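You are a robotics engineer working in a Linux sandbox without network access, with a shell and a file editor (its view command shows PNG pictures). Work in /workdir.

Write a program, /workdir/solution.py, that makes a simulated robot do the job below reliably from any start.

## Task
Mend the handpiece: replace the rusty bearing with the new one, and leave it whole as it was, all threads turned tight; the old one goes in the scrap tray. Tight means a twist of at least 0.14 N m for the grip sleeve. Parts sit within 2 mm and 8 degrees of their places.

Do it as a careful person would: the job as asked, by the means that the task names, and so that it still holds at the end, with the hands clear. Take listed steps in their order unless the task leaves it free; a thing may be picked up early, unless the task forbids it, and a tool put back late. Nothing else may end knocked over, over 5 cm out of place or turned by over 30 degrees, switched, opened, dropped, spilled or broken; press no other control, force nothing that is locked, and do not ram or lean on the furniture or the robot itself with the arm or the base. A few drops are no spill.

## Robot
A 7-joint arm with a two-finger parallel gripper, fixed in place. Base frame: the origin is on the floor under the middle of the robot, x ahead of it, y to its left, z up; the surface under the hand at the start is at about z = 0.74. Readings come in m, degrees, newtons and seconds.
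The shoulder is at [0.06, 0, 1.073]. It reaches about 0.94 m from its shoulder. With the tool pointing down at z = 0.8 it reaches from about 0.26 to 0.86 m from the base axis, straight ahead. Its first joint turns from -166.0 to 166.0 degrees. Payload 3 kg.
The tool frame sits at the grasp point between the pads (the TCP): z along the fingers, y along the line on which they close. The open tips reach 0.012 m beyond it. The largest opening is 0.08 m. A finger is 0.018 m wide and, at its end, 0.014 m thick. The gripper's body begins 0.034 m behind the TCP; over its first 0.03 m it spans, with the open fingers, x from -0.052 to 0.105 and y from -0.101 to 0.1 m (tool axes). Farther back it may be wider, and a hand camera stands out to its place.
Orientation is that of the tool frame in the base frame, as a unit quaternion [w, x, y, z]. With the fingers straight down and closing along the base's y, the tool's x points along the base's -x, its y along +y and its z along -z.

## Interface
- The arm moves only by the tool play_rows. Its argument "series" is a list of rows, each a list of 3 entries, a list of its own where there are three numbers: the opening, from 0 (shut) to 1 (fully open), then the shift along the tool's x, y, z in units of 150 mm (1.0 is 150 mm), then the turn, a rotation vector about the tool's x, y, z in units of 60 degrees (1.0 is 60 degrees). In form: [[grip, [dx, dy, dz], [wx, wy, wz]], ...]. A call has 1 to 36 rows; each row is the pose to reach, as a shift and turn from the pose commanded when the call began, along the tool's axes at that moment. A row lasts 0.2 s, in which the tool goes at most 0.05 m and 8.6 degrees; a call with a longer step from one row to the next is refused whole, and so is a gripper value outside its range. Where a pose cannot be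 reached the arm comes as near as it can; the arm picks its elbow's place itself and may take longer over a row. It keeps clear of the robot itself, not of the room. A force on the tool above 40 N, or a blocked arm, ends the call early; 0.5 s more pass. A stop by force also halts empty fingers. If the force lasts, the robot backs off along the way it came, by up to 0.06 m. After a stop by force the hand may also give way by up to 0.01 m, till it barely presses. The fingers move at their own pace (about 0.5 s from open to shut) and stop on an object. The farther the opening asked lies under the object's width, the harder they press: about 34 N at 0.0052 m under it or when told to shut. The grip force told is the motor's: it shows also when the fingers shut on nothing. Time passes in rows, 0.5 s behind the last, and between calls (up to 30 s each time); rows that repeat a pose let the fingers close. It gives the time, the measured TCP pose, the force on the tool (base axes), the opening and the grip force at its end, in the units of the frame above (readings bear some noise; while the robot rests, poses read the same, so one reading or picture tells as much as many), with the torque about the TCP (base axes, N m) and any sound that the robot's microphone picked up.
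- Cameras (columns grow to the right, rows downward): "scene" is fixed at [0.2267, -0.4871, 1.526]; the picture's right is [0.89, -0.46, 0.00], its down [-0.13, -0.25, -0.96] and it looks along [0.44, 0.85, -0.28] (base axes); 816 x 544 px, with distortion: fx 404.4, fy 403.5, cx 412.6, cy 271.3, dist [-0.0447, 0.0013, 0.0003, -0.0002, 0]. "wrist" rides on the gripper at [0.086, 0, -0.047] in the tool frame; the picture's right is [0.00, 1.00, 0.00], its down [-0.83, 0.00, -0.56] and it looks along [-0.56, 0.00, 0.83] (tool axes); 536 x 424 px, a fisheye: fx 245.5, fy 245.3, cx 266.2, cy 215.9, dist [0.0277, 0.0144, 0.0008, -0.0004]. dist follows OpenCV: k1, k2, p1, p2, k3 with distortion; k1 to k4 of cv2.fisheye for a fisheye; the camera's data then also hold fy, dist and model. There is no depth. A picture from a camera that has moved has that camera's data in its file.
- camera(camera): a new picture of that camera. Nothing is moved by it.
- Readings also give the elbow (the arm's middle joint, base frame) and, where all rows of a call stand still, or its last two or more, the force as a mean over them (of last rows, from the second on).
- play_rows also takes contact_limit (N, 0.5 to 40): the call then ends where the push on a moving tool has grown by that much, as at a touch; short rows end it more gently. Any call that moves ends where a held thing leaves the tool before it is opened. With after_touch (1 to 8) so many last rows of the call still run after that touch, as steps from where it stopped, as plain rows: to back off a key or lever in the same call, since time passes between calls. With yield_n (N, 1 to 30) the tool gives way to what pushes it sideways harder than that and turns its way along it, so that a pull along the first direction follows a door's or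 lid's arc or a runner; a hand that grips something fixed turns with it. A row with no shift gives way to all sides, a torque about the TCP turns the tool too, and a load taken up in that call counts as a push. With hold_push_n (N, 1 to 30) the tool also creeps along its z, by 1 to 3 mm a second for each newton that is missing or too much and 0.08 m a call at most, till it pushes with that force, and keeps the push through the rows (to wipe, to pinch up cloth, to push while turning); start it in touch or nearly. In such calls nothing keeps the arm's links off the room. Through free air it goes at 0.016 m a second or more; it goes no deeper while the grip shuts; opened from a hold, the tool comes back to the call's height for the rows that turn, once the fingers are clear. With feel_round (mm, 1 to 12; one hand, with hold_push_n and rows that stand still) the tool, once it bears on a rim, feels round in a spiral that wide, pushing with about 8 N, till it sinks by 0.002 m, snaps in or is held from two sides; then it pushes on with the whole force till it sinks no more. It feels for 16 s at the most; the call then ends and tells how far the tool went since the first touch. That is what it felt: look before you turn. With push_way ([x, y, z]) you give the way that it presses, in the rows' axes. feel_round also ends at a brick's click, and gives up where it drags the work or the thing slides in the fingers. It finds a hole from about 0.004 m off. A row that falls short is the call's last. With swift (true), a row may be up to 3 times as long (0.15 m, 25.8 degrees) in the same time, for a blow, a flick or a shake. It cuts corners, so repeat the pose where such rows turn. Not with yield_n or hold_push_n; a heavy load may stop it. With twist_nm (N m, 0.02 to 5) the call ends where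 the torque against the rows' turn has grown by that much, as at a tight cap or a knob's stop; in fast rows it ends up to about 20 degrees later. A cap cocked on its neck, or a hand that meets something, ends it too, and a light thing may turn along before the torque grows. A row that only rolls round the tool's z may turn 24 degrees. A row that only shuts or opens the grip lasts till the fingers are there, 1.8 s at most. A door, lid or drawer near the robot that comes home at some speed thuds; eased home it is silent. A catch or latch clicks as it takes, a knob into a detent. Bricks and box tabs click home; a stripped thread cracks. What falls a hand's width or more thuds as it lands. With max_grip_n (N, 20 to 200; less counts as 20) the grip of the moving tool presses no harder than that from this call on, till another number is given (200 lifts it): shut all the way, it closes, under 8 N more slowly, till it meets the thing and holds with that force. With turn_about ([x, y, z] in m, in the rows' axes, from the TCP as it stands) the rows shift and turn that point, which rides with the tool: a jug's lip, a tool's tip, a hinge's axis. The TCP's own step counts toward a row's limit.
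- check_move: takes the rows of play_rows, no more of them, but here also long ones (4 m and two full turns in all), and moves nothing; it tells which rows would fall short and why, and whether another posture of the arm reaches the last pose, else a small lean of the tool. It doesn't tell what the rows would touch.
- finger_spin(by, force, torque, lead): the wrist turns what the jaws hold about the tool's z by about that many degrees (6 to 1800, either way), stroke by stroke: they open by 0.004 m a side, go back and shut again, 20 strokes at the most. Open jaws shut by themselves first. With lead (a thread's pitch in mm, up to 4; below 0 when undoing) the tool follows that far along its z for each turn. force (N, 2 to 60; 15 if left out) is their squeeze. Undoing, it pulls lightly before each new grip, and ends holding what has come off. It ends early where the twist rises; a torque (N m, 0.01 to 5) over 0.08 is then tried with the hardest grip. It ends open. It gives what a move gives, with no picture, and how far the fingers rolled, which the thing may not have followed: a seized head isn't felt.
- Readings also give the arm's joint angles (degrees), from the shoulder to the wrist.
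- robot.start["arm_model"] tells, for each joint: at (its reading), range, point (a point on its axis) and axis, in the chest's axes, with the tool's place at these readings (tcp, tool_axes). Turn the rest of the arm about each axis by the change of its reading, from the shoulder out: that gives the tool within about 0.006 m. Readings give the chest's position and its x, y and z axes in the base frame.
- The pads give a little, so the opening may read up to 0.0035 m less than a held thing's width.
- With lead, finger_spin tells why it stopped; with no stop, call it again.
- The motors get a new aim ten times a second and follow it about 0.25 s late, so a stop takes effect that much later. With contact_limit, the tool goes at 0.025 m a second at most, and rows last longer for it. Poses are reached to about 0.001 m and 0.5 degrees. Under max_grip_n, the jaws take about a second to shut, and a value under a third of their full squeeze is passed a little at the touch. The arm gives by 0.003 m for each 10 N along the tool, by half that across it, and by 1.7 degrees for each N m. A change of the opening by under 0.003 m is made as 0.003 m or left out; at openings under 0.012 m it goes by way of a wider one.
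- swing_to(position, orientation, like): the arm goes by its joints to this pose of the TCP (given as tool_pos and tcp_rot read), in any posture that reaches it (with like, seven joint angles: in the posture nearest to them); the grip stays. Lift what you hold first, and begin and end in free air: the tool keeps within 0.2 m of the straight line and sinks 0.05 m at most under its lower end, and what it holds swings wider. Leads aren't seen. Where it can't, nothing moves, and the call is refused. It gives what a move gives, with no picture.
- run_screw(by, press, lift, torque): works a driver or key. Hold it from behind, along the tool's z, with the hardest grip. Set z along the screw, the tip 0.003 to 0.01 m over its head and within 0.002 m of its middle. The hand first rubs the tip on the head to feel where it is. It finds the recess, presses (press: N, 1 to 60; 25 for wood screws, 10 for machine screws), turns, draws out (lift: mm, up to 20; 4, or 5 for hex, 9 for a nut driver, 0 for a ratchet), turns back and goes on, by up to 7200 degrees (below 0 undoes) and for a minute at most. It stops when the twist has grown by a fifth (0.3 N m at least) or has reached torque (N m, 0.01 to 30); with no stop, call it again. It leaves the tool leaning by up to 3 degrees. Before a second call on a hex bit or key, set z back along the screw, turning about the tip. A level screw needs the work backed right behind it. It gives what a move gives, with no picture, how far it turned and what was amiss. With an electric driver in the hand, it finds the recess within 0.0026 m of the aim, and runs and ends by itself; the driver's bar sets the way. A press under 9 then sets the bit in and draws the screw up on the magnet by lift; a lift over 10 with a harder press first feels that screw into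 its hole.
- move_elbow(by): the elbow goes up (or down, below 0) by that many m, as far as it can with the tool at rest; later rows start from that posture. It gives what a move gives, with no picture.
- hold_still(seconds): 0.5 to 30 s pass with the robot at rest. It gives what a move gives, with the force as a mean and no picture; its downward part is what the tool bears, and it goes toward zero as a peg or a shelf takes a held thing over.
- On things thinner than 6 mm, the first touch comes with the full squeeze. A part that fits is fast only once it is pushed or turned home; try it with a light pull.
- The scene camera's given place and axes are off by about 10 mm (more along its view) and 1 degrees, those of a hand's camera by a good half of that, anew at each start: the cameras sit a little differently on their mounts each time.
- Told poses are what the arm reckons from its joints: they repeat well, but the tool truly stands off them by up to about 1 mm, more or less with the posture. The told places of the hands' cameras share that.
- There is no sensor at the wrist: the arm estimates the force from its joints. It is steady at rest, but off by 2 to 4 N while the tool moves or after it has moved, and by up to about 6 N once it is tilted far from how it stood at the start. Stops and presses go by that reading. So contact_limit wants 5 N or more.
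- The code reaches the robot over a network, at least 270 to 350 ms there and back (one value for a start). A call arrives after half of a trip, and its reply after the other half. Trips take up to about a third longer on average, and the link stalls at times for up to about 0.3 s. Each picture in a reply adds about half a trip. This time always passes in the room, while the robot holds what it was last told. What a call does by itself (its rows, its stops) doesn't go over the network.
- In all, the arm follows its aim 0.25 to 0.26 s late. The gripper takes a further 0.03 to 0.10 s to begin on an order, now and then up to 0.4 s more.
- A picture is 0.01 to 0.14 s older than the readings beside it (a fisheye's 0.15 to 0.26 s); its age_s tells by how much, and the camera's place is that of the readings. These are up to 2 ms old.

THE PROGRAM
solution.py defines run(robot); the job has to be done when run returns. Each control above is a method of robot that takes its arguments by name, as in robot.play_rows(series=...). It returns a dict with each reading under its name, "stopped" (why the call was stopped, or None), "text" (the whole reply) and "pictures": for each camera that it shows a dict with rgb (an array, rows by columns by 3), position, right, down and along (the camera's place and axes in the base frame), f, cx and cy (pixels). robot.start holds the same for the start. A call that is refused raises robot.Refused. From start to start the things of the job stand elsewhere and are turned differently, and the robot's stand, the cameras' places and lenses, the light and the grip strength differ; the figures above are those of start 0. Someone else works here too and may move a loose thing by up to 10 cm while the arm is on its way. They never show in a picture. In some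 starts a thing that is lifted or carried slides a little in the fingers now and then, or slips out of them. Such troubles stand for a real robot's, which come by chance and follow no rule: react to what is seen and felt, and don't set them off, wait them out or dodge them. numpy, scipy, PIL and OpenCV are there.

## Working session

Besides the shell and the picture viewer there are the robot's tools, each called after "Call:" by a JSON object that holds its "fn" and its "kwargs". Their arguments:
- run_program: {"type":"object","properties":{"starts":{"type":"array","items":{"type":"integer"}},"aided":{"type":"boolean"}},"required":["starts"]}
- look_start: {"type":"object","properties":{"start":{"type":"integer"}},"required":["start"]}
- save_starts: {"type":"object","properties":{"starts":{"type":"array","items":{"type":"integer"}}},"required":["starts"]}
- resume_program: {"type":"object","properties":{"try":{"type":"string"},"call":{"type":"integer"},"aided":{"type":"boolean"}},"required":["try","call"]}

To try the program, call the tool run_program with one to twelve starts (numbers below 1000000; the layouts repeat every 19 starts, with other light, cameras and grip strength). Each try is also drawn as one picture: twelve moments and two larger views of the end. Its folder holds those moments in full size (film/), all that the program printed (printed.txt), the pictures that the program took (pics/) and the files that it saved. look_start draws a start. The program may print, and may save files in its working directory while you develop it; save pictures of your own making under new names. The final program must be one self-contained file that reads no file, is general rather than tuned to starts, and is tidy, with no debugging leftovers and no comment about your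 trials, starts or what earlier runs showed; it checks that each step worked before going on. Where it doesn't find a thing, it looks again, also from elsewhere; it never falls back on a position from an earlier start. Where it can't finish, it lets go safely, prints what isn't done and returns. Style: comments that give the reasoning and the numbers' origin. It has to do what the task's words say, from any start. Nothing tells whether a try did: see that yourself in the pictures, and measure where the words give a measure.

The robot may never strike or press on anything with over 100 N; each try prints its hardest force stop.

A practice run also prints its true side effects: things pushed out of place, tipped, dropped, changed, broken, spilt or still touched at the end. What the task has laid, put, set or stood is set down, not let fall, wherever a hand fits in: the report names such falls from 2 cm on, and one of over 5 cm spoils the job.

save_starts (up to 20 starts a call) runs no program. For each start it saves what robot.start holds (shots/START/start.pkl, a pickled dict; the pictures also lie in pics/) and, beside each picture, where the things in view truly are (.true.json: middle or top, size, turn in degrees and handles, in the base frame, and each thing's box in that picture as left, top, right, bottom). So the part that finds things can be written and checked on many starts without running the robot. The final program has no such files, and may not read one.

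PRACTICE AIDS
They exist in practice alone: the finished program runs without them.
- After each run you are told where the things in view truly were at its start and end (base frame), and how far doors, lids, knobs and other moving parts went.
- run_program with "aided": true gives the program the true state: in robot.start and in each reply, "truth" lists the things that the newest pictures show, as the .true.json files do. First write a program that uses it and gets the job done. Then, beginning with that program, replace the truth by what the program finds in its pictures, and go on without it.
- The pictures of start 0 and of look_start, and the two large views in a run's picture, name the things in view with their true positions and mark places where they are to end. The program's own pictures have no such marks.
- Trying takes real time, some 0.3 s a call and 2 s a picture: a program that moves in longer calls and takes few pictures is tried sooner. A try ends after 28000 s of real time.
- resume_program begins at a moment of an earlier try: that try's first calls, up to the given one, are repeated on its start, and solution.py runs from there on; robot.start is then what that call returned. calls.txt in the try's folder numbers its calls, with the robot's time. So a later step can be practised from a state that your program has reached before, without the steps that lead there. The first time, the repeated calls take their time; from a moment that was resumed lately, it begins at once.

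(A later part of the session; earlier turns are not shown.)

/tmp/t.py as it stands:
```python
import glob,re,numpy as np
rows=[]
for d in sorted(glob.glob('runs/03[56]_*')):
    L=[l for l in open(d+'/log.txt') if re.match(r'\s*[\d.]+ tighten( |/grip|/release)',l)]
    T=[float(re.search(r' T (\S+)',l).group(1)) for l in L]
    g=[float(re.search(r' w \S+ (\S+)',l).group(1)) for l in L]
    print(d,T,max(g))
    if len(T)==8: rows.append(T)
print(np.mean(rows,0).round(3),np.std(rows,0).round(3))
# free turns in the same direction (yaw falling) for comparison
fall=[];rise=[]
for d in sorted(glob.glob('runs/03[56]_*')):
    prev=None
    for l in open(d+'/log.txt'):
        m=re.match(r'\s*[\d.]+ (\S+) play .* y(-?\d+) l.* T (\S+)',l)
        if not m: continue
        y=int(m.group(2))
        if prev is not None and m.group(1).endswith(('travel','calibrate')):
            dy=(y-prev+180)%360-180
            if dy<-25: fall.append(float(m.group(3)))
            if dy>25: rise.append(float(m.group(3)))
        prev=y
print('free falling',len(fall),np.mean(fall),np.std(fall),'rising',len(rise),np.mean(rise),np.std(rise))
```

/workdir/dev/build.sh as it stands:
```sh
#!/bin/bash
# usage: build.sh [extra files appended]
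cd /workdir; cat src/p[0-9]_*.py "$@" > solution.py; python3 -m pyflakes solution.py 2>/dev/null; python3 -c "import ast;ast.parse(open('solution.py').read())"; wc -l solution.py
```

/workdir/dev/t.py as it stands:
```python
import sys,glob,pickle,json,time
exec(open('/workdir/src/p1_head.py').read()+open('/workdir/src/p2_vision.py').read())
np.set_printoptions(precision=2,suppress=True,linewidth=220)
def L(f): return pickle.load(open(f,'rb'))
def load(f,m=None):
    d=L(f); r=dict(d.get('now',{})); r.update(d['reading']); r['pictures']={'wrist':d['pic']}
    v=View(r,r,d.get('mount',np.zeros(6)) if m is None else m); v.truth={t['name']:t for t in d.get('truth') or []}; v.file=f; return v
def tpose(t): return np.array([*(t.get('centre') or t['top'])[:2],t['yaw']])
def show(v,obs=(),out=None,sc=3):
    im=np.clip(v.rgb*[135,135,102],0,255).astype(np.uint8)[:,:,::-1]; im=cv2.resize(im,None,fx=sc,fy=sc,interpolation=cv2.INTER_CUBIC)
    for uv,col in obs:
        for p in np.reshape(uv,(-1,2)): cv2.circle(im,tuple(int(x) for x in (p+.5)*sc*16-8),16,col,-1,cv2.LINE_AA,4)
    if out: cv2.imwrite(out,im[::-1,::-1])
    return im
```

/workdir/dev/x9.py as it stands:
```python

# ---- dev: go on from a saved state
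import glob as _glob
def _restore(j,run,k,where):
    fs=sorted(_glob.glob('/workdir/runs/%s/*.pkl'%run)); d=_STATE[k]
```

```bash
cd /workdir && cat src/p2_vision.py | sed -n 330,700p; python3 - <<'E'
from PIL import Image
import glob
fs=sorted(glob.glob('/workdir/runs/055_start68/pics/*_wrist.png'))
print(len(fs),[f[-13:-10] for f in fs])
sel=fs[11:]
W,H=402,318
im=Image.new('RGB',(W*4,H*4))
for i,f in enumerate(sel[:16]):
    im.paste(Image.open(f).resize((W,H)),((i%4)*W,(i//4)*H))
im.save('/tmp/m.png')
E
```

```text
def shank_tip(view, head):
    """How far the tip of the held polisher lies off the plumb line under the middle of its head."""
    side = view.tool[:, 1]
    ahead, offsets = np.cross(side, UP), np.arange(-0.004, 0.0041, 0.0002)[:, None]

    def rod(tips, first, last):
        """How much the 3 mm shank differs from both its flanks over a stretch of its length."""
        points = head + np.linspace(first, last, 8)[:, None] * (tips - head)[:, None]
        left, right, *inner = (sample(view.rgb, view.project(points + off * side))
                               for off in (-0.0024, 0.0024, -0.001, 0, 0.001))
        return np.mean([np.minimum(abs(c - left).sum(-1), abs(c - right).sum(-1)) for c in inner], (0, 2))

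    plumb = head - (POLISHER_LENGTH - HEAD_HEIGHT / 2) * UP
    tip = plumb + offsets[rod(plumb + offsets * side, 0.55, 0.9).argmax()] * side
    # Seen aslant from above, a tip that swings ahead makes the shank look shorter. Its rounded
    # end alone does so by 0.9 mm.
    tips = tip + offsets * ahead
    tip = tips[(rod(tips, 0.93, 1.0) - rod(tips, 1.04, 1.11)).argmax()] - 0.0009 * ahead
    return tip - plumb


def collar_gap(view, axis):
    """The height of the dark gap between the collar and the sleeve's lower rim."""
    heights = COLLAR_TOP + np.arange(-0.006, 0.016, 0.00025)
    facing = heading(bearing_of(view.eye - axis) + np.arange(-30, 31, 5))
    points = at(axis, 0) + 0.013 * facing + heights[:, None, None] * UP
    light = sample(view.shade("white"), view.project(points)).mean(axis=1)
    return 0.00025 * np.sum(light < 0.55 * np.percentile(light, 70))


def contour(part):
    """Where a part's contour runs, as rows of height, radius and angle round its axis. The sides
    are at 90 and 270 degrees from the point of a rim that is seen farthest along the axis."""
    rows = []
    for piece in part.shape:
        heights, radii = np.transpose(piece)
        for height in np.linspace(heights[0], heights[-1], int(np.ptp(heights) / 0.004) + 2):
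            rows += [(height, np.interp(height, heights, radii), angle) for angle in (90, 270)]
        for end, middle in ((0, 180), (-1, 0)):
            angles = middle + np.linspace(-70, 70, int(radii[end] / 0.0016))
            rows += [(*piece[end], angle) for angle in angles]
    return np.array(rows)


def likeness(views, part, poses, floor, gap):
    """How well poses (waist and axis) of a loose part explain the views, judged by the colours a
    gap inside and outside its contour. A resting attitude on the floor is the most likely."""
    centre, axis = poses[:, None, :3], unit(poses[:, None, 3:])
    height, radius, angle = contour(part).T[..., None]
    sin, cos = np.sin(np.radians(angle)), np.cos(np.radians(angle))
    spine, score = centre + (height - waist(part)) * axis, 0
    for view in views:
        sight = unit(view.eye - centre)
        side, facing = unit(np.cross(sight, axis)), np.sum(sight * axis, axis=-1, keepdims=True)
        points = spine + radius * (sin * side + cos * np.cross(side, axis) * np.where(facing < 0, -1, 1))
        normal = unit((abs(facing) + 0.1) * sin * side + cos * np.cross(side, sight))
        inner, outer = points - np.minimum(gap, radius) * normal, points + gap * normal
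        inside = view.colours(inner)
        step = contrast(inside, view.colours(outer), 1.5)
        edge = view.novelty(inner) * (step + 1 - view.novelty(outer)) / 2
        if part is POLISHER:
            # The faint shank shows as a line that differs from both its flanks.
            line = np.minimum(*(contrast(inside, view.colours(p), 3) for p in (outer, 2 * spine - outer)))
            green = view.shows("green", inner)
            edge = np.where(radius[:, 0] < 0.002, line * ~green, edge * green)
        score += edge.mean(axis=1) / len(views)
    lowest = np.min(spine[..., 2] - radius[:, 0] * np.hypot(axis[..., 0], axis[..., 1]), axis=1)
    odd = abs(np.degrees(np.arccos(axis[..., 2])) - part.tilts).min(axis=1)
    return score - 20 * abs(np.minimum(lowest - floor, 0.002)) - 0.003 * np.minimum(odd, 25)


def fit_part(views, part, near):
    """The (likeness, waist, axis) of a part that lies near a point of a level floor. Of random
    poses, the best are kept and scattered ever more narrowly."""
    views = [view for view in views if view.sees(near + circle(0.02, 0.01)).all()] or views
    random, count = np.random.default_rng(0), 6000
    tilts = np.radians(random.choice(part.tilts, (count, 1)))
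    axes = np.sin(tilts) * heading(random.uniform(0, 360, count)) + np.cos(tilts) * UP
    poses = np.hstack([near + random.uniform([-0.5, -0.5, 0], [0.5, 0.5, 1], (count, 3)) * part.width, axes])
    for spread in (1, 1, 0.7, 0.7, 0.5, 0.3, 0.2, 0.1, 0.05, 0):
        scores = likeness(views, part, poses, near[2], 0.001 + 0.002 * spread)
        best = poses[np.argsort(-scores)[:40]]
        scatter = random.normal(0, [0.002] * 3 + [0.1] * 3, (800, 6))
        poses = np.vstack([best, np.repeat(best, 20, axis=0) + spread * scatter])
    return scores.max(), best[0, :3], unit(best[0, 3:])


def new_spots(views, part, centre, reach):
    """Places where something of a part's colour and size has turned up, the plainest first."""
    pitch = 0.002
    grid = bench_grid(centre, reach, BENCH + 0.012, pitch)
    seen = [view.sees(grid) for view in views]
    votes = sum(s * view.shows(part.colour, grid) * view.novelty(grid) for s, view in zip(seen, views))
    share = np.float32(votes / np.maximum(sum(seen), 3))
    size = part.width / 3 / pitch
    score = cv2.GaussianBlur(share, (0, 0), size) - cv2.GaussianBlur(share, (0, 0), 2 * size)
    spots, least = [], max(score.max() / 3, 0.03)
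    while score.max() > least and len(spots) < 8:
        spots.append(grid[np.unravel_index(score.argmax(), score.shape)])
        score[np.linalg.norm(grid - spots[-1], axis=-1) < 0.025] = 0
    return spots


41 ['000', '002', '005', '007', '010', '012', '015', '018', '025', '028', '030', '038', '042', '054', '059', '061', '064', '069', '072', '074', '076', '079', '081', '084', '087', '091', '094', '098', '101', '105', '107', '109', '115', '117', '119', '122', '124', '126', '128', '132', '135']
```

View /tmp/m.png

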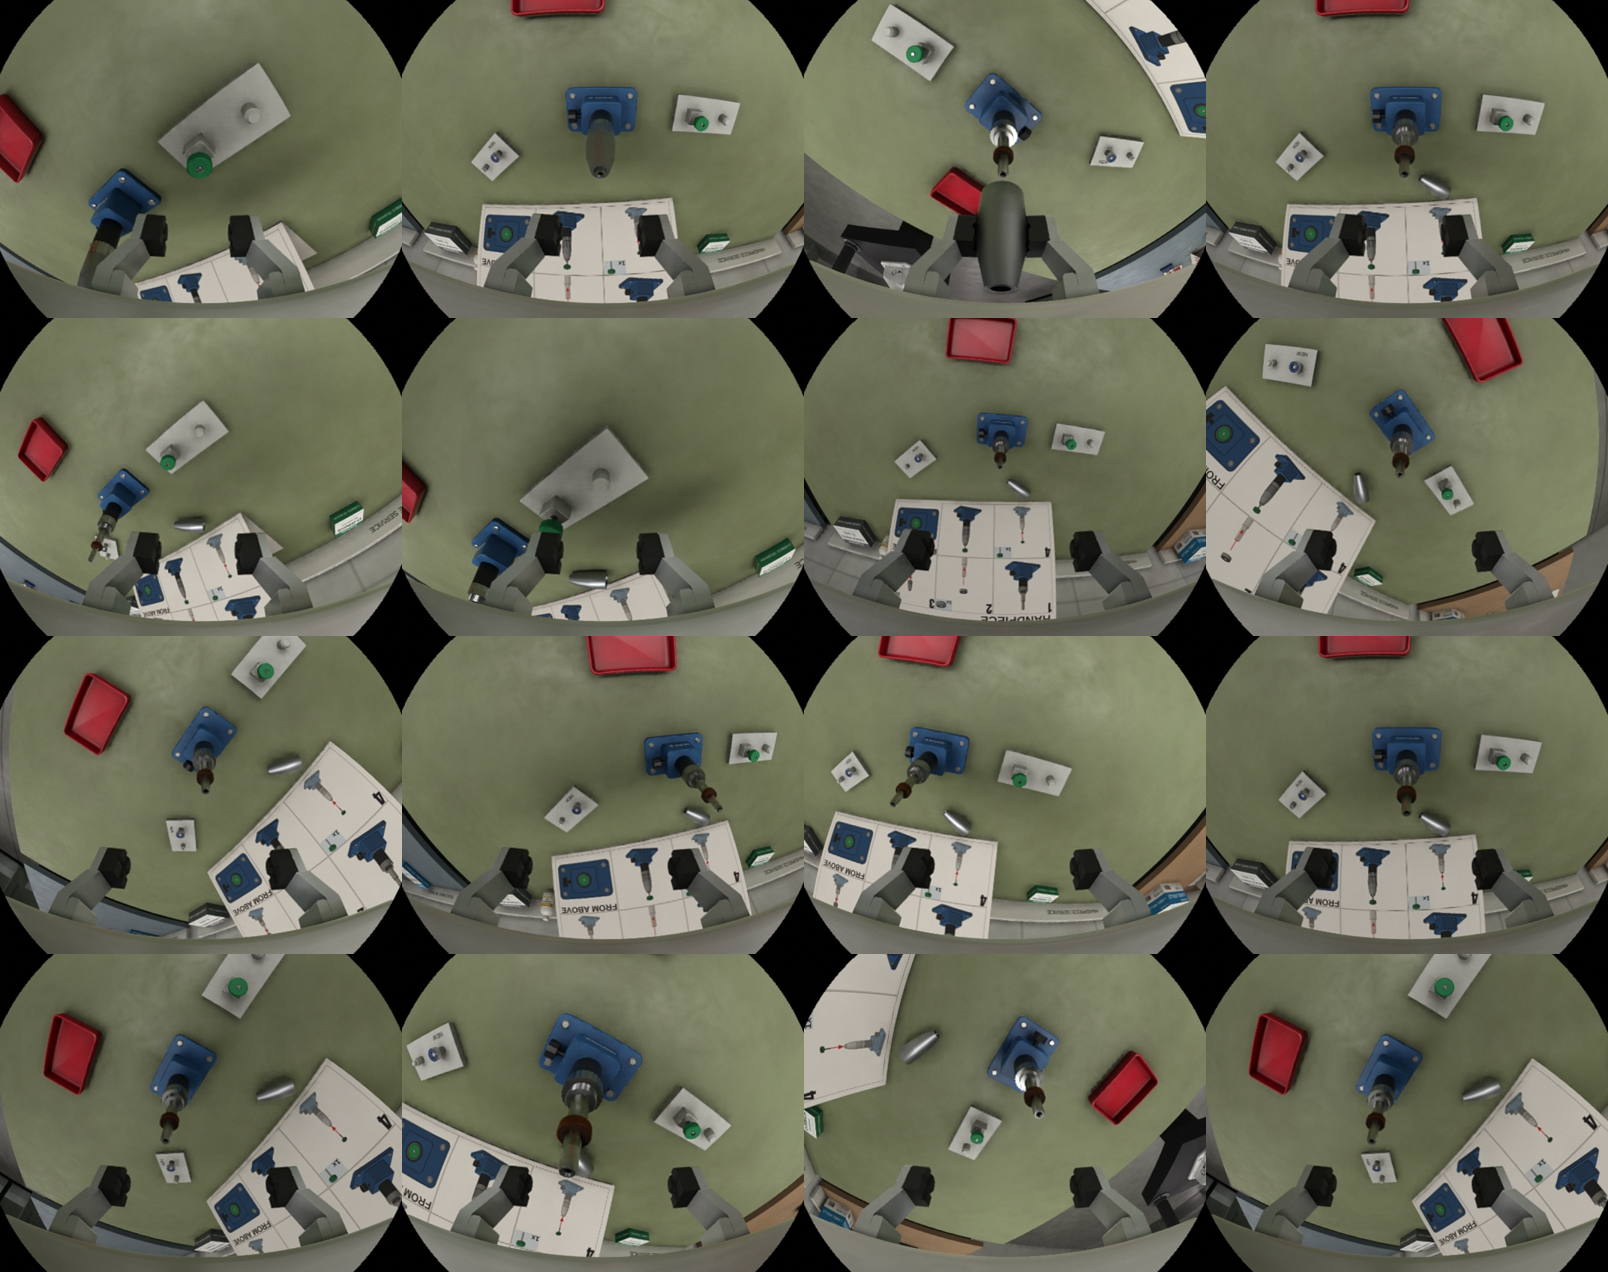

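```bash
cd /workdir && dev/build.sh dev/debug.py
```

```text
1629 solution.py
```

Call:
{"fn": "run_program", "kwargs": {"starts": [68], "aided": true}}

```text
start 68: the program ran to its end; ended at 421 s after 147 calls; force stops 0; side effects: none; picture: runs/056_start68/film.png
truly, at the start (base frame, m): new bearing middle [0.633, 0.531, 0.765], turned -8.0 degrees; grip sleeve middle [0.465, 0.607, 0.853], turned -45.0 degrees; rubber polisher middle [0.465, 0.607, 0.892], turned -45.0 degrees; scrap tray top [0.38, 0.452, 0.744], turned -48.0 degrees; scrap tray middle [0.38, 0.452, 0.751], turned -48.0 degrees
truly, at the end (base frame, m): grip sleeve middle [0.465, 0.607, 0.853], turned 136.0 degrees; rubber polisher middle [0.465, 0.607, 0.892], turned -45.0 degrees; rusty bearing middle [0.38, 0.452, 0.747], turned -45.0 degrees; scrap tray top [0.381, 0.452, 0.744], turned -48.0 degrees; parts board middle [0.352, 0.72, 0.754], turned -45.0 degrees; scrap tray middle [0.381, 0.452, 0.751], turned -48.0 degrees; bearing holder middle [0.657, 0.528, 0.753], turned -8.0 degrees; leaflet middle [0.711, 0.767, 0.873], turned -40.0 degrees
The handpiece is mended.
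```

```bash
cd /workdir && grep -n "" runs/056_start68/log.txt | cut -c1-230 | sed -n 1,400p | grep -n -i "slip\|left the\|rescue\|find\|inspect\|seize\|drag" | head -60; cat runs/056_start68/printed.txt; wc -l runs/056_start68/log.txt; sed -n 28,46p runs/056_start68/calls.txt; sed -n 28,46p runs/055_start68/calls.txt
```

```text
15:15:     > find_card [] [ 0.6498  0.6981 49.1108]
The handpiece is mended.
205 runs/056_start68/log.txt
28 52.2 s play_rows
29 54.3 s play_rows
30 54.8 s camera
31 57.6 s play_rows
32 60.0 s play_rows
33 60.4 s camera
34 62.2 s play_rows
35 64.5 s play_rows
36 137.4 s finger_spin
37 138.8 s play_rows
38 156.5 s finger_spin
39 157.8 s play_rows
40 159.8 s play_rows
41 162.2 s play_rows
42 163.5 s play_rows
43 163.9 s camera
44 168.6 s play_rows
45 172.7 s play_rows
46 173.2 s camera
28 52.7 s play_rows
29 54.8 s play_rows
30 55.1 s camera
31 58.0 s play_rows
32 60.2 s play_rows
33 60.6 s camera
34 62.5 s play_rows
35 64.8 s play_rows
36 137.2 s finger_spin
37 138.4 s play_rows
38 156.3 s finger_spin
39 157.6 s play_rows
40 159.5 s play_rows
41 161.9 s play_rows
42 163.3 s play_rows
43 163.7 s camera
44 168.4 s play_rows
45 169.7 s play_rows
46 172.8 s play_rows
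```

```bash
cd /workdir && ls runs/056_start68/*.pkl | head -16 && python3 dev/mk9.py 056_start68 12 SLEEVE seat,astray,home,seat && dev/build.sh dev/debug.py dev/x9.py
```

```text
runs/056_start68/000_survey-calibrate.pkl
runs/056_start68/001_survey-calibrate.pkl
runs/056_start68/002_survey-calibrate.pkl
runs/056_start68/003_survey-calibrate.pkl
runs/056_start68/004_survey-calibrate.pkl
runs/056_start68/005_survey-calibrate.pkl
runs/056_start68/006_bring-take-take_off.pkl
runs/056_start68/007_bring-park-look_from_above.pkl
runs/056_start68/008_bring-park-approach.pkl
runs/056_start68/009_bring-park-approach.pkl
runs/056_start68/010_bring-park.pkl
runs/056_start68/011_bring-take-take_off.pkl
runs/056_start68/012_bring-park-look_from_above.pkl
runs/056_start68/013_bring-park-approach.pkl
runs/056_start68/014_bring-park-approach.pkl
runs/056_start68/015_bring-park.pkl
/workdir/runs/056_start68/012_bring-park-look_from_above.pkl 43 163.9 s camera

1649 solution.py
```

Call:
{"fn": "resume_program", "kwargs": {"try": "055_start68", "call": 50, "aided": true}}

```text
start 68: the program ran to its end; ended at 369 s after 68 calls; force stops 0; side effects: none; picture: runs/057_start68/film.png
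truly, at the start (base frame, m): new bearing middle [0.633, 0.531, 0.765], turned -8.0 degrees; grip sleeve middle [0.465, 0.607, 0.853], turned -45.0 degrees; rubber polisher middle [0.465, 0.607, 0.892], turned -45.0 degrees; scrap tray top [0.38, 0.452, 0.744], turned -48.0 degrees; scrap tray middle [0.38, 0.452, 0.751], turned -48.0 degrees
truly, at the end (base frame, m): new bearing middle [0.633, 0.531, 0.765], turned -8.0 degrees; grip sleeve middle [0.524, 0.734, 0.753], turned 6.0 degrees; rubber polisher middle [0.372, 0.7, 0.768], turned -85.0 degrees; parts board middle [0.352, 0.72, 0.754], turned -45.0 degrees; leaflet middle [0.711, 0.767, 0.873], turned -40.0 degrees; bearing holder middle [0.657, 0.528, 0.753], turned -8.0 degrees; scrap tray middle [0.38, 0.452, 0.751], turned -48.0 degrees; o-rings box middle [0.495, 1.103, 0.755], turned -52.0 degrees
  truth [([0.524, 0.734, 0.753], 96)]
  truth [([0.524, 0.734, 0.753], 96)]
it was not found
  truth [([0.524, 0.734, 0.753], 96)]
  truth [([0.524, 0.734, 0.753], 96)]
the arm fell short of a pose
~~~~~~~~~~~~~~~^^^^^^
  File "solution.py", line 1236, in rescue
    self.seize(part, centre, axis, LOW_LEANS, any_turn)
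    ~~~~~~~~~~^^^^^^^^^^^^^^^^^^^^^^^^^^^^^^^^^^^^^^^^^
  File "solution.py", line 1196, in seize
    if grip[0] > AWKWARD and self.drag(part, centre, lambda place: best(place)[0]):
                             ~~~~~~~~~^^^^^^^^^^^^^^^^^^^^^^^^^^^^^^^^^^^^^^^^^^^^
  File "solution.py", line 1186, in drag
    arm.to_height(arm.position[2] - 0.003)
    ~~~~~~~~~~~~~^^^^^^^^^^^^^^^^^^^^^^^^^
  File "solution.py", line 644, in to_height
    return self.go(at(self.aim, z), **options)
           ~~~~~~~^^^^^^^^^^^^^^^^^^^^^^^^^^^^
  File "solution.py", line 632, in go
    raise Setback(self.now["stopped"] or "the arm fell short of a pose")
<run_path>.Setback: the arm fell short of a pose

During handling of the above exception, another exception occurred:

Traceback (most recent call last):
  File "solution.py", line 1627, in run
    try: _plain_run(r)
         ~~~~~~~~~~^^^
  File "solution.py", line 1648, in _plain_run
    print(e); j.let_go()
              ~~~~~~~~^^
  File "solution.py", line 1289, in let_go
    arm.go(opening=max(arm.opening, OLD_BEARING.opening))
    ~~~~~~^^^^^^^^^^^^^^^^^^^^^^^^^^^^^^^^^^^^^^^^^^^^^^^
  File "solution.py", line 632, in go
    raise Setback(self.now["stopped"] or "the arm fell short of a pose")
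<run_path>.Setback: stopped in row 2: the arm was blocked (hand on something outside); the commanded pose is now the measured one
```

```bash
cd /workdir && cut -c1-220 runs/057_start68/log.txt
```

```text
 181.5 find/revisit/travel play [0.334, 0.7372, 1.0397] y5 l0 F [-0.6, 0.5, 0.0] T 0.12 w 0.0421 0.1 J3 6   
 182.9 find/revisit/travel play [0.3239, 0.7206, 1.0405] y5 l0 F [0.9, 2.3, -1.5] T 0.02 w 0.0421 0.0 J3 8   
 185.2 find/revisit/travel play [0.426, 0.5641, 1.0393] y50 l0 F [-1.4, 0.1, 0.0] T 0.08 w 0.08 0.1 J3 13   
 186.5 find/revisit/travel play [0.4367, 0.5807, 1.0398] y50 l0 F [-0.6, 0.6, 0.3] T 0.15 w 0.08 0.0 J3 13   
   pic 000_rescue-find-revisit 
 189.5 find/revisit/travel play [0.4619, 0.6003, 0.9698] y-260 l0 F [0.4, 0.8, 0.3] T 0.16 w 0.08 0.0 J3 20   
   pic 001_rescue-find-revisit 
 193.9 find/revisit/travel play [0.4607, 0.6005, 0.9695] y-10 l0 F [-1.1, 0.2, -1.6] T 0.07 w 0.08 0.0 J3 2   
   pic 002_rescue-find-revisit 
 196.8 find/revisit/travel play [0.5166, 0.5004, 0.9601] y35 l0 F [0.2, -0.2, -0.4] T 0.05 w 0.08 0.2 J3 8   
   pic 003_rescue-find-revisit 
 199.6 find/revisit/travel play [0.3692, 0.6505, 0.9596] y60 l0 F [1.9, 0.4, 0.6] T 0.12 w 0.08 0.1 J3 15   
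   pic 004_rescue-find-revisit 
 202.2 find/revisit/travel play [0.462, 0.5998, 0.9453] y44 l0 F [-0.3, 1.0, -1.6] T 0.16 w 0.08 0.0 J3 11   
   pic 005_rescue-find-revisit 
     > fit_part ['grip sleeve'] (0.3, array([0.523 , 0.7347, 0.7531]), 'tilt', 96, 'az', -78)
     > fit_part ['grip sleeve'] (0.3, array([0.5229, 0.7347, 0.7531]), 'tilt', 96, 'az', -79)
     > fit_part ['grip sleeve'] (0.27, array([0.3739, 0.698 , 0.7811]), 'tilt', 29, 'az', -84)
 211.7 _insp2/inspect/travel play [0.46, 0.6348, 0.9397] y-15 l0 F [0.4, -1.1, -1.4] T 0.13 w 0.08 0.1 J3 2   
   pic 006_find-_insp2-inspect 
 215.8 _insp2/inspect/travel play [0.4598, 0.6346, 0.9402] y75 l0 F [0.8, 0.3, -0.8] T 0.17 w 0.08 0.1 J3 17   
 219.5 find/_insp2/inspect play [0.4597, 0.6347, 0.8803] y75 l0 F [-0.9, -1.0, -1.0] T 0.18 w 0.08 0.1 J3 16 12  
   pic 007_find-_insp2-inspect 
 221.7 _insp2/inspect/travel play [0.4601, 0.6339, 0.9405] y75 l0 F [0.1, -1.1, -2.0] T 0.02 w 0.08 0.1 J3 17   
 225.2 _insp2/inspect/travel play [0.4603, 0.6341, 0.9403] y-195 l0 F [0.2, -1.6, -1.2] T 0.13 w 0.08 0.0 J3 31   
   pic 008_find-_insp2-inspect 
     > fit_part ['grip sleeve'] (0.29, array([0.5231, 0.7347, 0.7531]), 'tilt', 96, 'az', -78)
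     > fit_part ['grip sleeve'] (0.29, array([0.5231, 0.7348, 0.7531]), 'tilt', 96, 'az', -78)
     > fit_part ['grip sleeve'] (0.29, array([0.5231, 0.7347, 0.7531]), 'tilt', 96, 'az', -78)
     > fit_part ['grip sleeve'] (0.18, array([0.5379, 0.7604, 0.7533]), 'tilt', 100, 'az', 23)
 233.4 _insp2/inspect/travel play [0.4599, 0.6341, 0.9405] y24 l0 F [-0.4, 0.9, -1.8] T 0.25 w 0.08 0.0 J3 8   
 235.5 _insp2/inspect/travel play [0.4595, 0.6349, 0.94] y-15 l0 F [-1.1, 1.4, -0.4] T 0.19 w 0.08 0.1 J3 2   
   pic 009_find-_insp2-inspect 
 239.5 _insp2/inspect/travel play [0.4605, 0.6344, 0.94] y75 l0 F [0.1, 0.9, -0.7] T 0.0 w 0.08 0.1 J3 17   
 243.0 find/_insp2/inspect play [0.4594, 0.6351, 0.8801] y75 l0 F [-0.9, -1.1, -0.8] T 0.11 w 0.08 0.1 J3 16 12  
   pic 010_find-_insp2-inspect 
 245.2 _insp2/inspect/travel play [0.4601, 0.6341, 0.9404] y75 l0 F [0.1, -0.7, -0.6] T 0.15 w 0.08 0.0 J3 17   
 248.7 _insp2/inspect/travel play [0.4601, 0.6339, 0.9401] y-195 l0 F [-0.4, 1.3, 0.1] T 0.11 w 0.08 0.0 J3 31   
   pic 011_find-_insp2-inspect 
     > fit_part ['grip sleeve'] (0.3, array([0.5234, 0.7347, 0.7531]), 'tilt', 96, 'az', -78)
     > fit_part ['grip sleeve'] (0.3, array([0.5234, 0.7345, 0.7531]), 'tilt', 96, 'az', -78)
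     > fit_part ['grip sleeve'] (0.3, array([0.5233, 0.7344, 0.7531]), 'tilt', 96, 'az', -79)
     > fit_part ['grip sleeve'] (0.17, array([0.5628, 0.7892, 0.7531]), 'tilt', 96, 'az', -100)
 253.8 let_go play [0.46, 0.634, 0.9402] y-195 l0 F [-0.3, 1.3, 0.0] T 0.1 w 0.08 0.1 J3 31   
 255.7 find/revisit/travel play [0.4596, 0.6344, 1.0406] y-195 l0 F [0.2, -0.8, 0.5] T 0.05 w 0.08 0.1 J3 32   
 259.8 find/revisit/travel play [0.4368, 0.5811, 1.0397] y50 l0 F [-0.9, -0.6, 0.0] T 0.18 w 0.08 0.1 J3 17   
   pic 012_rescue-find-revisit 
 262.8 find/revisit/travel play [0.4617, 0.6003, 0.9699] y-260 l0 F [-0.8, 2.0, -0.5] T 0.16 w 0.08 0.1 J3 23   
   pic 013_rescue-find-revisit 
 267.4 find/revisit/travel play [0.4608, 0.6001, 0.9698] y-10 l0 F [0.6, -0.3, -0.5] T 0.16 w 0.08 0.1 J3 5   
   pic 014_rescue-find-revisit 
 270.2 find/revisit/travel play [0.5169, 0.5003, 0.9601] y35 l0 F [0.9, 0.9, -1.2] T 0.1 w 0.08 0.0 J3 11   
   pic 015_rescue-find-revisit 
 272.9 find/revisit/travel play [0.3691, 0.6498, 0.9594] y60 l0 F [-0.3, 0.4, -0.5] T 0.09 w 0.08 0.0 J3 18   
   pic 016_rescue-find-revisit 
 275.3 find/revisit/travel play [0.4615, 0.5998, 0.945] y44 l0 F [0.7, 0.7, -0.9] T 0.11 w 0.08 0.1 J3 14   
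   pic 017_rescue-find-revisit 
     > fit_part ['grip sleeve'] (0.29, array([0.523 , 0.7349, 0.7531]), 'tilt', 96, 'az', -78)
     > fit_part ['grip sleeve'] (0.29, array([0.5229, 0.7349, 0.7531]), 'tilt', 96, 'az', -78)
     > fit_part ['grip sleeve'] (0.28, array([0.3728, 0.6974, 0.7809]), 'tilt', 31, 'az', -88)
 284.7 _insp2/inspect/travel play [0.4595, 0.635, 0.9402] y-15 l0 F [0.6, 0.2, 0.4] T 0.03 w 0.08 0.1 J3 4   
   pic 018_find-_insp2-inspect 
 288.8 _insp2/inspect/travel play [0.4599, 0.6352, 0.9397] y75 l0 F [0.7, -0.6, -0.5] T 0.16 w 0.08 0.0 J3 19   
 292.3 find/_insp2/inspect play [0.4597, 0.6348, 0.8799] y75 l0 F [-1.8, -0.3, -0.4] T 0.11 w 0.08 0.1 J3 18 12  
   pic 019_find-_insp2-inspect 
 294.6 _insp2/inspect/travel play [0.4596, 0.6345, 0.94] y75 l0 F [0.9, 0.6, -0.6] T -0.02 w 0.08 0.1 J3 19   
 298.1 _insp2/inspect/travel play [0.4601, 0.6342, 0.9399] y-195 l0 F [0.2, -0.4, -2.2] T 0.28 w 0.08 0.1 J3 33   
   pic 020_find-_insp2-inspect 
     > fit_part ['grip sleeve'] (0.3, array([0.5234, 0.7349, 0.7531]), 'tilt', 96, 'az', -78)
     > fit_part ['grip sleeve'] (0.3, array([0.5234, 0.7351, 0.7531]), 'tilt', 96, 'az', -78)
     > fit_part ['grip sleeve'] (0.3, array([0.5234, 0.735 , 0.7531]), 'tilt', 96, 'az', -78)
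     > fit_part ['grip sleeve'] (0.17, array([0.5629, 0.7903, 0.7531]), 'tilt', 96, 'az', -101)
 306.3 _insp2/inspect/travel play [0.4596, 0.6347, 0.9397] y24 l0 F [-0.3, 1.2, -0.1] T 0.11 w 0.08 0.1 J3 10   
 308.5 _insp2/inspect/travel play [0.4595, 0.6344, 0.9396] y-15 l0 F [-0.1, -0.2, -1.5] T 0.12 w 0.08 0.1 J3 3   
   pic 021_find-_insp2-inspect 
 312.5 _insp2/inspect/travel play [0.4597, 0.6341, 0.9402] y75 l0 F [-1.4, -1.0, -0.8] T 0.1 w 0.08 0.1 J3 18   
 316.1 find/_insp2/inspect play [0.4599, 0.6344, 0.8802] y75 l0 F [-0.8, -0.6, 0.2] T 0.21 w 0.08 0.1 J3 17 12  
   pic 022_find-_insp2-inspect 
 318.4 _insp2/inspect/travel play [0.4595, 0.6343, 0.9405] y75 l0 F [0.0, 1.1, 0.4] T 0.04 w 0.08 0.1 J3 18   
 321.9 _insp2/inspect/travel play [0.4601, 0.6346, 0.94] y-195 l0 F [2.0, 0.4, -0.3] T 0.17 w 0.08 0.0 J3 32   
   pic 023_find-_insp2-inspect 
     > fit_part ['grip sleeve'] (0.3, array([0.5232, 0.7348, 0.7531]), 'tilt', 96, 'az', -78)
     > fit_part ['grip sleeve'] (0.3, array([0.5232, 0.7346, 0.7531]), 'tilt', 96, 'az', -78)
     > fit_part ['grip sleeve'] (0.3, array([0.5232, 0.7347, 0.7531]), 'tilt', 96, 'az', -78)
 355.7 seize/drag/travel play [0.5235, 0.736, 0.94] y-120 l30 F [0.3, 0.0, -0.3] T 0.03 w 0.0 26.8 J3 39   
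 362.6 rescue/seize/drag play [0.5238, 0.7363, 0.7957] y-120 l30 F [0.2, -1.0, -1.4] T 0.23 w 0.0 27.4 J3 34 8  
 365.5 rescue/seize/drag play [0.5261, 0.7376, 0.7878] y-120 l31 F [-0.1, 0.4, -2.9] T 0.11 w 0.0 26.5 J3 34 6 row 11: the arm was blocked (hand on something outside); the 
 366.8 rescue/seize/drag play [0.5269, 0.7378, 0.7887] y-120 l31 F [0.5, -0.2, -2.6] T 0.13 w 0.0 26.9 J3 34   
 369.1 let_go play [0.5266, 0.7331, 0.7981] y-121 l31 F [-0.1, 0.3, -0.3] T 0.01 w 0.0299 0.1 J3 33  row 2: the arm was blocked (hand on something outside); the  
mount [  1.4   3.9   0.2 -10.1  -2.3  -4.5] home [ 0.46489876  0.60683159 45.11082432] {'board': array([  0.35189704,   0.71954668, 315.19272679]), 'holder': array([  0.65754963,   0.52831363, 351.88510815]), 'tray': arr
```

View /workdir/runs/057_start68/film.png

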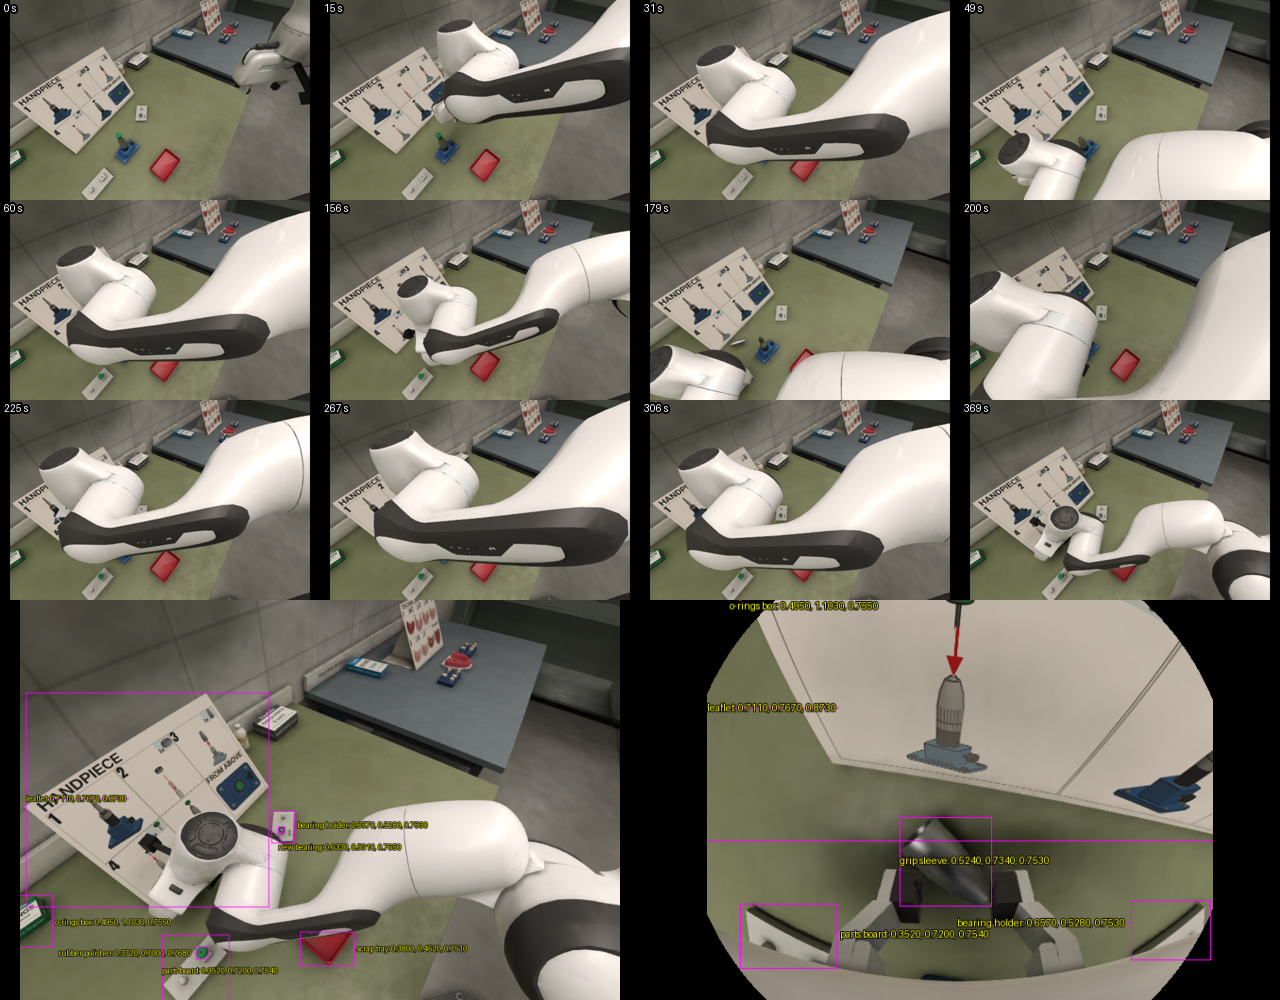

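```bash
cd /workdir && ls runs/057_start68/film; cat dev/e16.py | head -60; cat dev/e13.py | head -60; cat dev/ed.py dev/v.py
```

```text
00_0s.png
01_15s.png
02_31s.png
03_49s.png
04_60s.png
05_156s.png
06_179s.png
07_200s.png
08_225s.png
09_267s.png
10_306s.png
11_369s.png
exec(open('/workdir/dev/e13.py').read().split("def one(o)")[0])
import time
class Done(Exception): pass
def one(o):
    if o['axis'] is None: return
    j,part=job(o); centre,axis=o['waist'],o['axis']; j.arm=None
    tilt = min(part.tilts, key=lambda rest: abs(rest - np.degrees(np.arccos(axis[2]))))
    any_turn = range(0, 360, 90 if part is POLISHER else 15)
    up=part is OLD_BEARING or tilt == 0 or (part is NEW_BEARING and tilt == 180)
    best=lambda p:min(j.grips(part,p,axis,LEANS if up else LOW_LEANS,any_turn),default=[np.inf])[0]
    g=best(centre)
    if g<=AWKWARD: return
    def tr(point,yaw,lean,o): raise Done(f'yaw {yaw-j.home[2]:.0f} lean {lean}')
    j.travel=tr; t=time.time()
    try: j.drag(part,centre,best); r='no drag'
    except Done as e: r=str(e)
    loc=turned(centre-at(j.home,0),-j.home[2])
    return f"{o['part']:14s} t{tilt} loc {loc[0]:6.3f} {loc[1]:6.3f} z {centre[2]:.3f} r {distance(centre,SHOULDER):.2f} grip {g:.1f} {r} {time.time()-t:.0f}s {o['f'][14:32]}"
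if __name__=='__main__':
    with Pool() as p:
        for s in p.imap(one,land,1):
            if s: print(s,flush=True)
exec(open('/workdir/dev/t.py').read()+open('/workdir/src/p3_arm.py').read()+open('/workdir/src/p4_job.py').read())
from multiprocessing import Pool
land=pickle.load(open('/workdir/dev/land.pkl','rb'))
P={p.name:p for p in(POLISHER,SLEEVE,OLD_BEARING,NEW_BEARING)}
def job(o):
    j=Repair.__new__(Repair); j.home,j.poses,j.card,j.spots,j.misses=o['home'],o['poses'],o['card'],{},[]
    part=P[o['part']]
    j.where={POLISHER:'seat',SLEEVE:'seat' if part in(OLD_BEARING,NEW_BEARING) else 'home',OLD_BEARING:'home',NEW_BEARING:'seat'}; j.where[part]='astray'
    return j,part
def one(o):
    if o['axis'] is None: return f"{o['part']:14s} none {o['t']['centre']}"
    j,part=job(o); centre,axis=o['waist'],o['axis']
    tilt = min(part.tilts, key=lambda rest: abs(rest - np.degrees(np.arccos(axis[2]))))
    any_turn = range(0, 360, 90 if part is POLISHER else 15)
    up=part is OLD_BEARING or tilt == 0 or (part is NEW_BEARING and tilt == 180)
    g=min(j.grips(part,centre,axis,LEANS if up else (0, 10, 20, -15, -30, SCOOP_LEAN),any_turn),default=None)
    loc=turned(centre-at(j.home,0),-j.home[2])
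    s=f"{o['part']:14s} {'1' if o['first'] else ' '} t{tilt:3d} loc {loc[0]:6.3f} {loc[1]:6.3f} z{centre[2]:.3f} az {(bearing_of(axis)-j.home[2]+90)%180-90:4.0f} r {distance(centre,SHOULDER):.2f} "
    return s+('NO GRIP' if g is None else f'cost {g[0]:.1f} turn {(g[1]-bearing_of(axis)+90)%180-90:.0f} lean {g[2]} w {g[3]:.3f} {g[4]:.3f}')+' '+o['f'][14:26]
if __name__=='__main__':
    with Pool() as p:
        for s in sorted(p.map(one,land,1)): print(s)
class F:
    def __init__(f,name): f.p='/workdir/src/'+name; f.s=open(f.p).read()
    def rep(f,a,b):
        assert f.s.count(a)==1,(f.s.count(a),a)
        f.s=f.s.replace(a,b); return f
    def between(f,a,b,new):
        assert f.s.count(a)==1,(f.s.count(a),a)
        i=f.s.index(a); j=f.s.index(b,i) if b else len(f.s); f.s=f.s[:i]+new+f.s[j:]; return f
    def __enter__(f): return f
    def __exit__(f,t,*a):
        if t is None: open(f.p,'w').write(f.s)
# v.py cols scale x0,y0,x1,y1 run:k,k,k ...   -> /tmp/m.png (rotated so that ahead is up)
exec(open('/workdir/dev/t.py').read())
cols,sc=int(sys.argv[1]),float(sys.argv[2]); x0,y0,x1,y1=map(int,sys.argv[3].split(','))
ims=[]
for a in sys.argv[4:]:
    r,ks=a.split(':')
    for k in ks.split(','):
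        v=load(glob.glob(f'/workdir/runs/{r}/{int(k):03d}_*.pkl')[0]); im=show(v,sc=1)[::-1,::-1][y0:y1,x0:x1]
        im=cv2.resize(np.ascontiguousarray(im),None,fx=sc,fy=sc,interpolation=cv2.INTER_CUBIC); cv2.putText(im,r[4:]+':'+k,(3,14),0,0.5,(0,255,255),1); ims.append(im)
while len(ims)%cols: ims.append(ims[0]*0)
cv2.imwrite('/tmp/m.png',np.vstack([np.hstack(ims[i:i+cols]) for i in range(0,len(ims),cols)]))
```

View /workdir/runs/057_start68/film/11_369s.png

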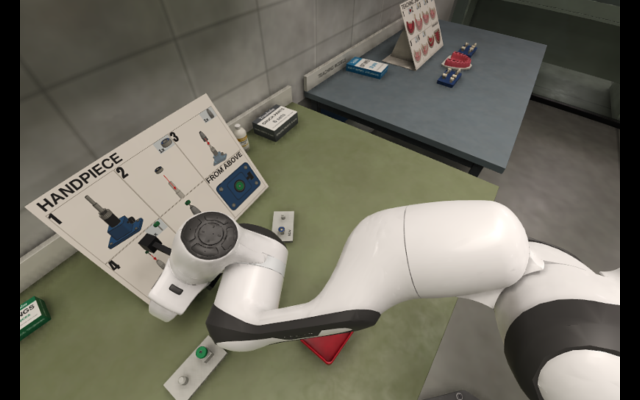

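```bash
cd /workdir && python3 - <<'E'
import pickle,numpy as np
s=pickle.load(open('shots/0/start.pkl','rb')) if __import__('os').path.exists('shots/0/start.pkl') else None
import glob
if s is None: s=pickle.load(open(glob.glob('shots/*/start.pkl')[0],'rb'))
import pprint; pprint.pprint(s['arm_model']); print(s['tool_pos'],s['tcp_rot'],s['joint angles'])
E
cat dev/t.py; nproc
```

```text
{'at': [72.06, -5.55, 0.51, 122.26, 0.04, 63.29, 72.53],
 'axis': [[0.0, 0.0, 1.0],
          [-0.9514, 0.308, 0.0],
          [-0.0298, -0.092, 0.9953],
          [-0.9541, 0.2996, -0.0009],
          [0.268, 0.8521, -0.4495],
          [-0.954, 0.2999, -0.0003],
          [0.0002, -0.0002, -1.0]],
 'point': [[0.06, 0.0, 0.0],
           [0.06, 0.0, 0.0],
           [0.0506, -0.0291, 0.3145],
           [0.0752, 0.0493, 0.3225],
           [0.1892, 0.4119, 0.2236],
           [0.1892, 0.4119, 0.2236],
           [0.2156, 0.4958, 0.1166]],
 'range': [[-164.0, 164.0],
           [-99.0, 99.0],
           [-164.0, 164.0],
           [6.0, 174.0],
           [-164.0, 164.0],
           [-33.0, 179.0],
           [-209.0, 119.0]],
 'slides': [False, False, False, False, False, False, False],
 'tcp': [0.2156, 0.4958, 0.0166],
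 'tool_axes': [[-1.0, -0.0003, -0.0002],
               [-0.0003, 1.0, -0.0002],
               [0.0002, -0.0002, -1.0]]}
[0.2156, 0.4958, 1.0896] [0.0, 0.0, 1.0, 0.0] [72.1, -5.6, 0.5, 122.3, 0.0, 63.3, 72.5]
import sys,glob,pickle,json,time
exec(open('/workdir/src/p1_head.py').read()+open('/workdir/src/p2_vision.py').read())
np.set_printoptions(precision=2,suppress=True,linewidth=220)
def L(f): return pickle.load(open(f,'rb'))
def load(f,m=None):
    d=L(f); r=dict(d.get('now',{})); r.update(d['reading']); r['pictures']={'wrist':d['pic']}
    v=View(r,r,d.get('mount',np.zeros(6)) if m is None else m); v.truth={t['name']:t for t in d.get('truth') or []}; v.file=f; return v
def tpose(t): return np.array([*(t.get('centre') or t['top'])[:2],t['yaw']])
def show(v,obs=(),out=None,sc=3):
    im=np.clip(v.rgb*[135,135,102],0,255).astype(np.uint8)[:,:,::-1]; im=cv2.resize(im,None,fx=sc,fy=sc,interpolation=cv2.INTER_CUBIC)
    for uv,col in obs:
        for p in np.reshape(uv,(-1,2)): cv2.circle(im,tuple(int(x) for x in (p+.5)*sc*16-8),16,col,-1,cv2.LINE_AA,4)
    if out: cv2.imwrite(out,im[::-1,::-1])
    return im
2
```

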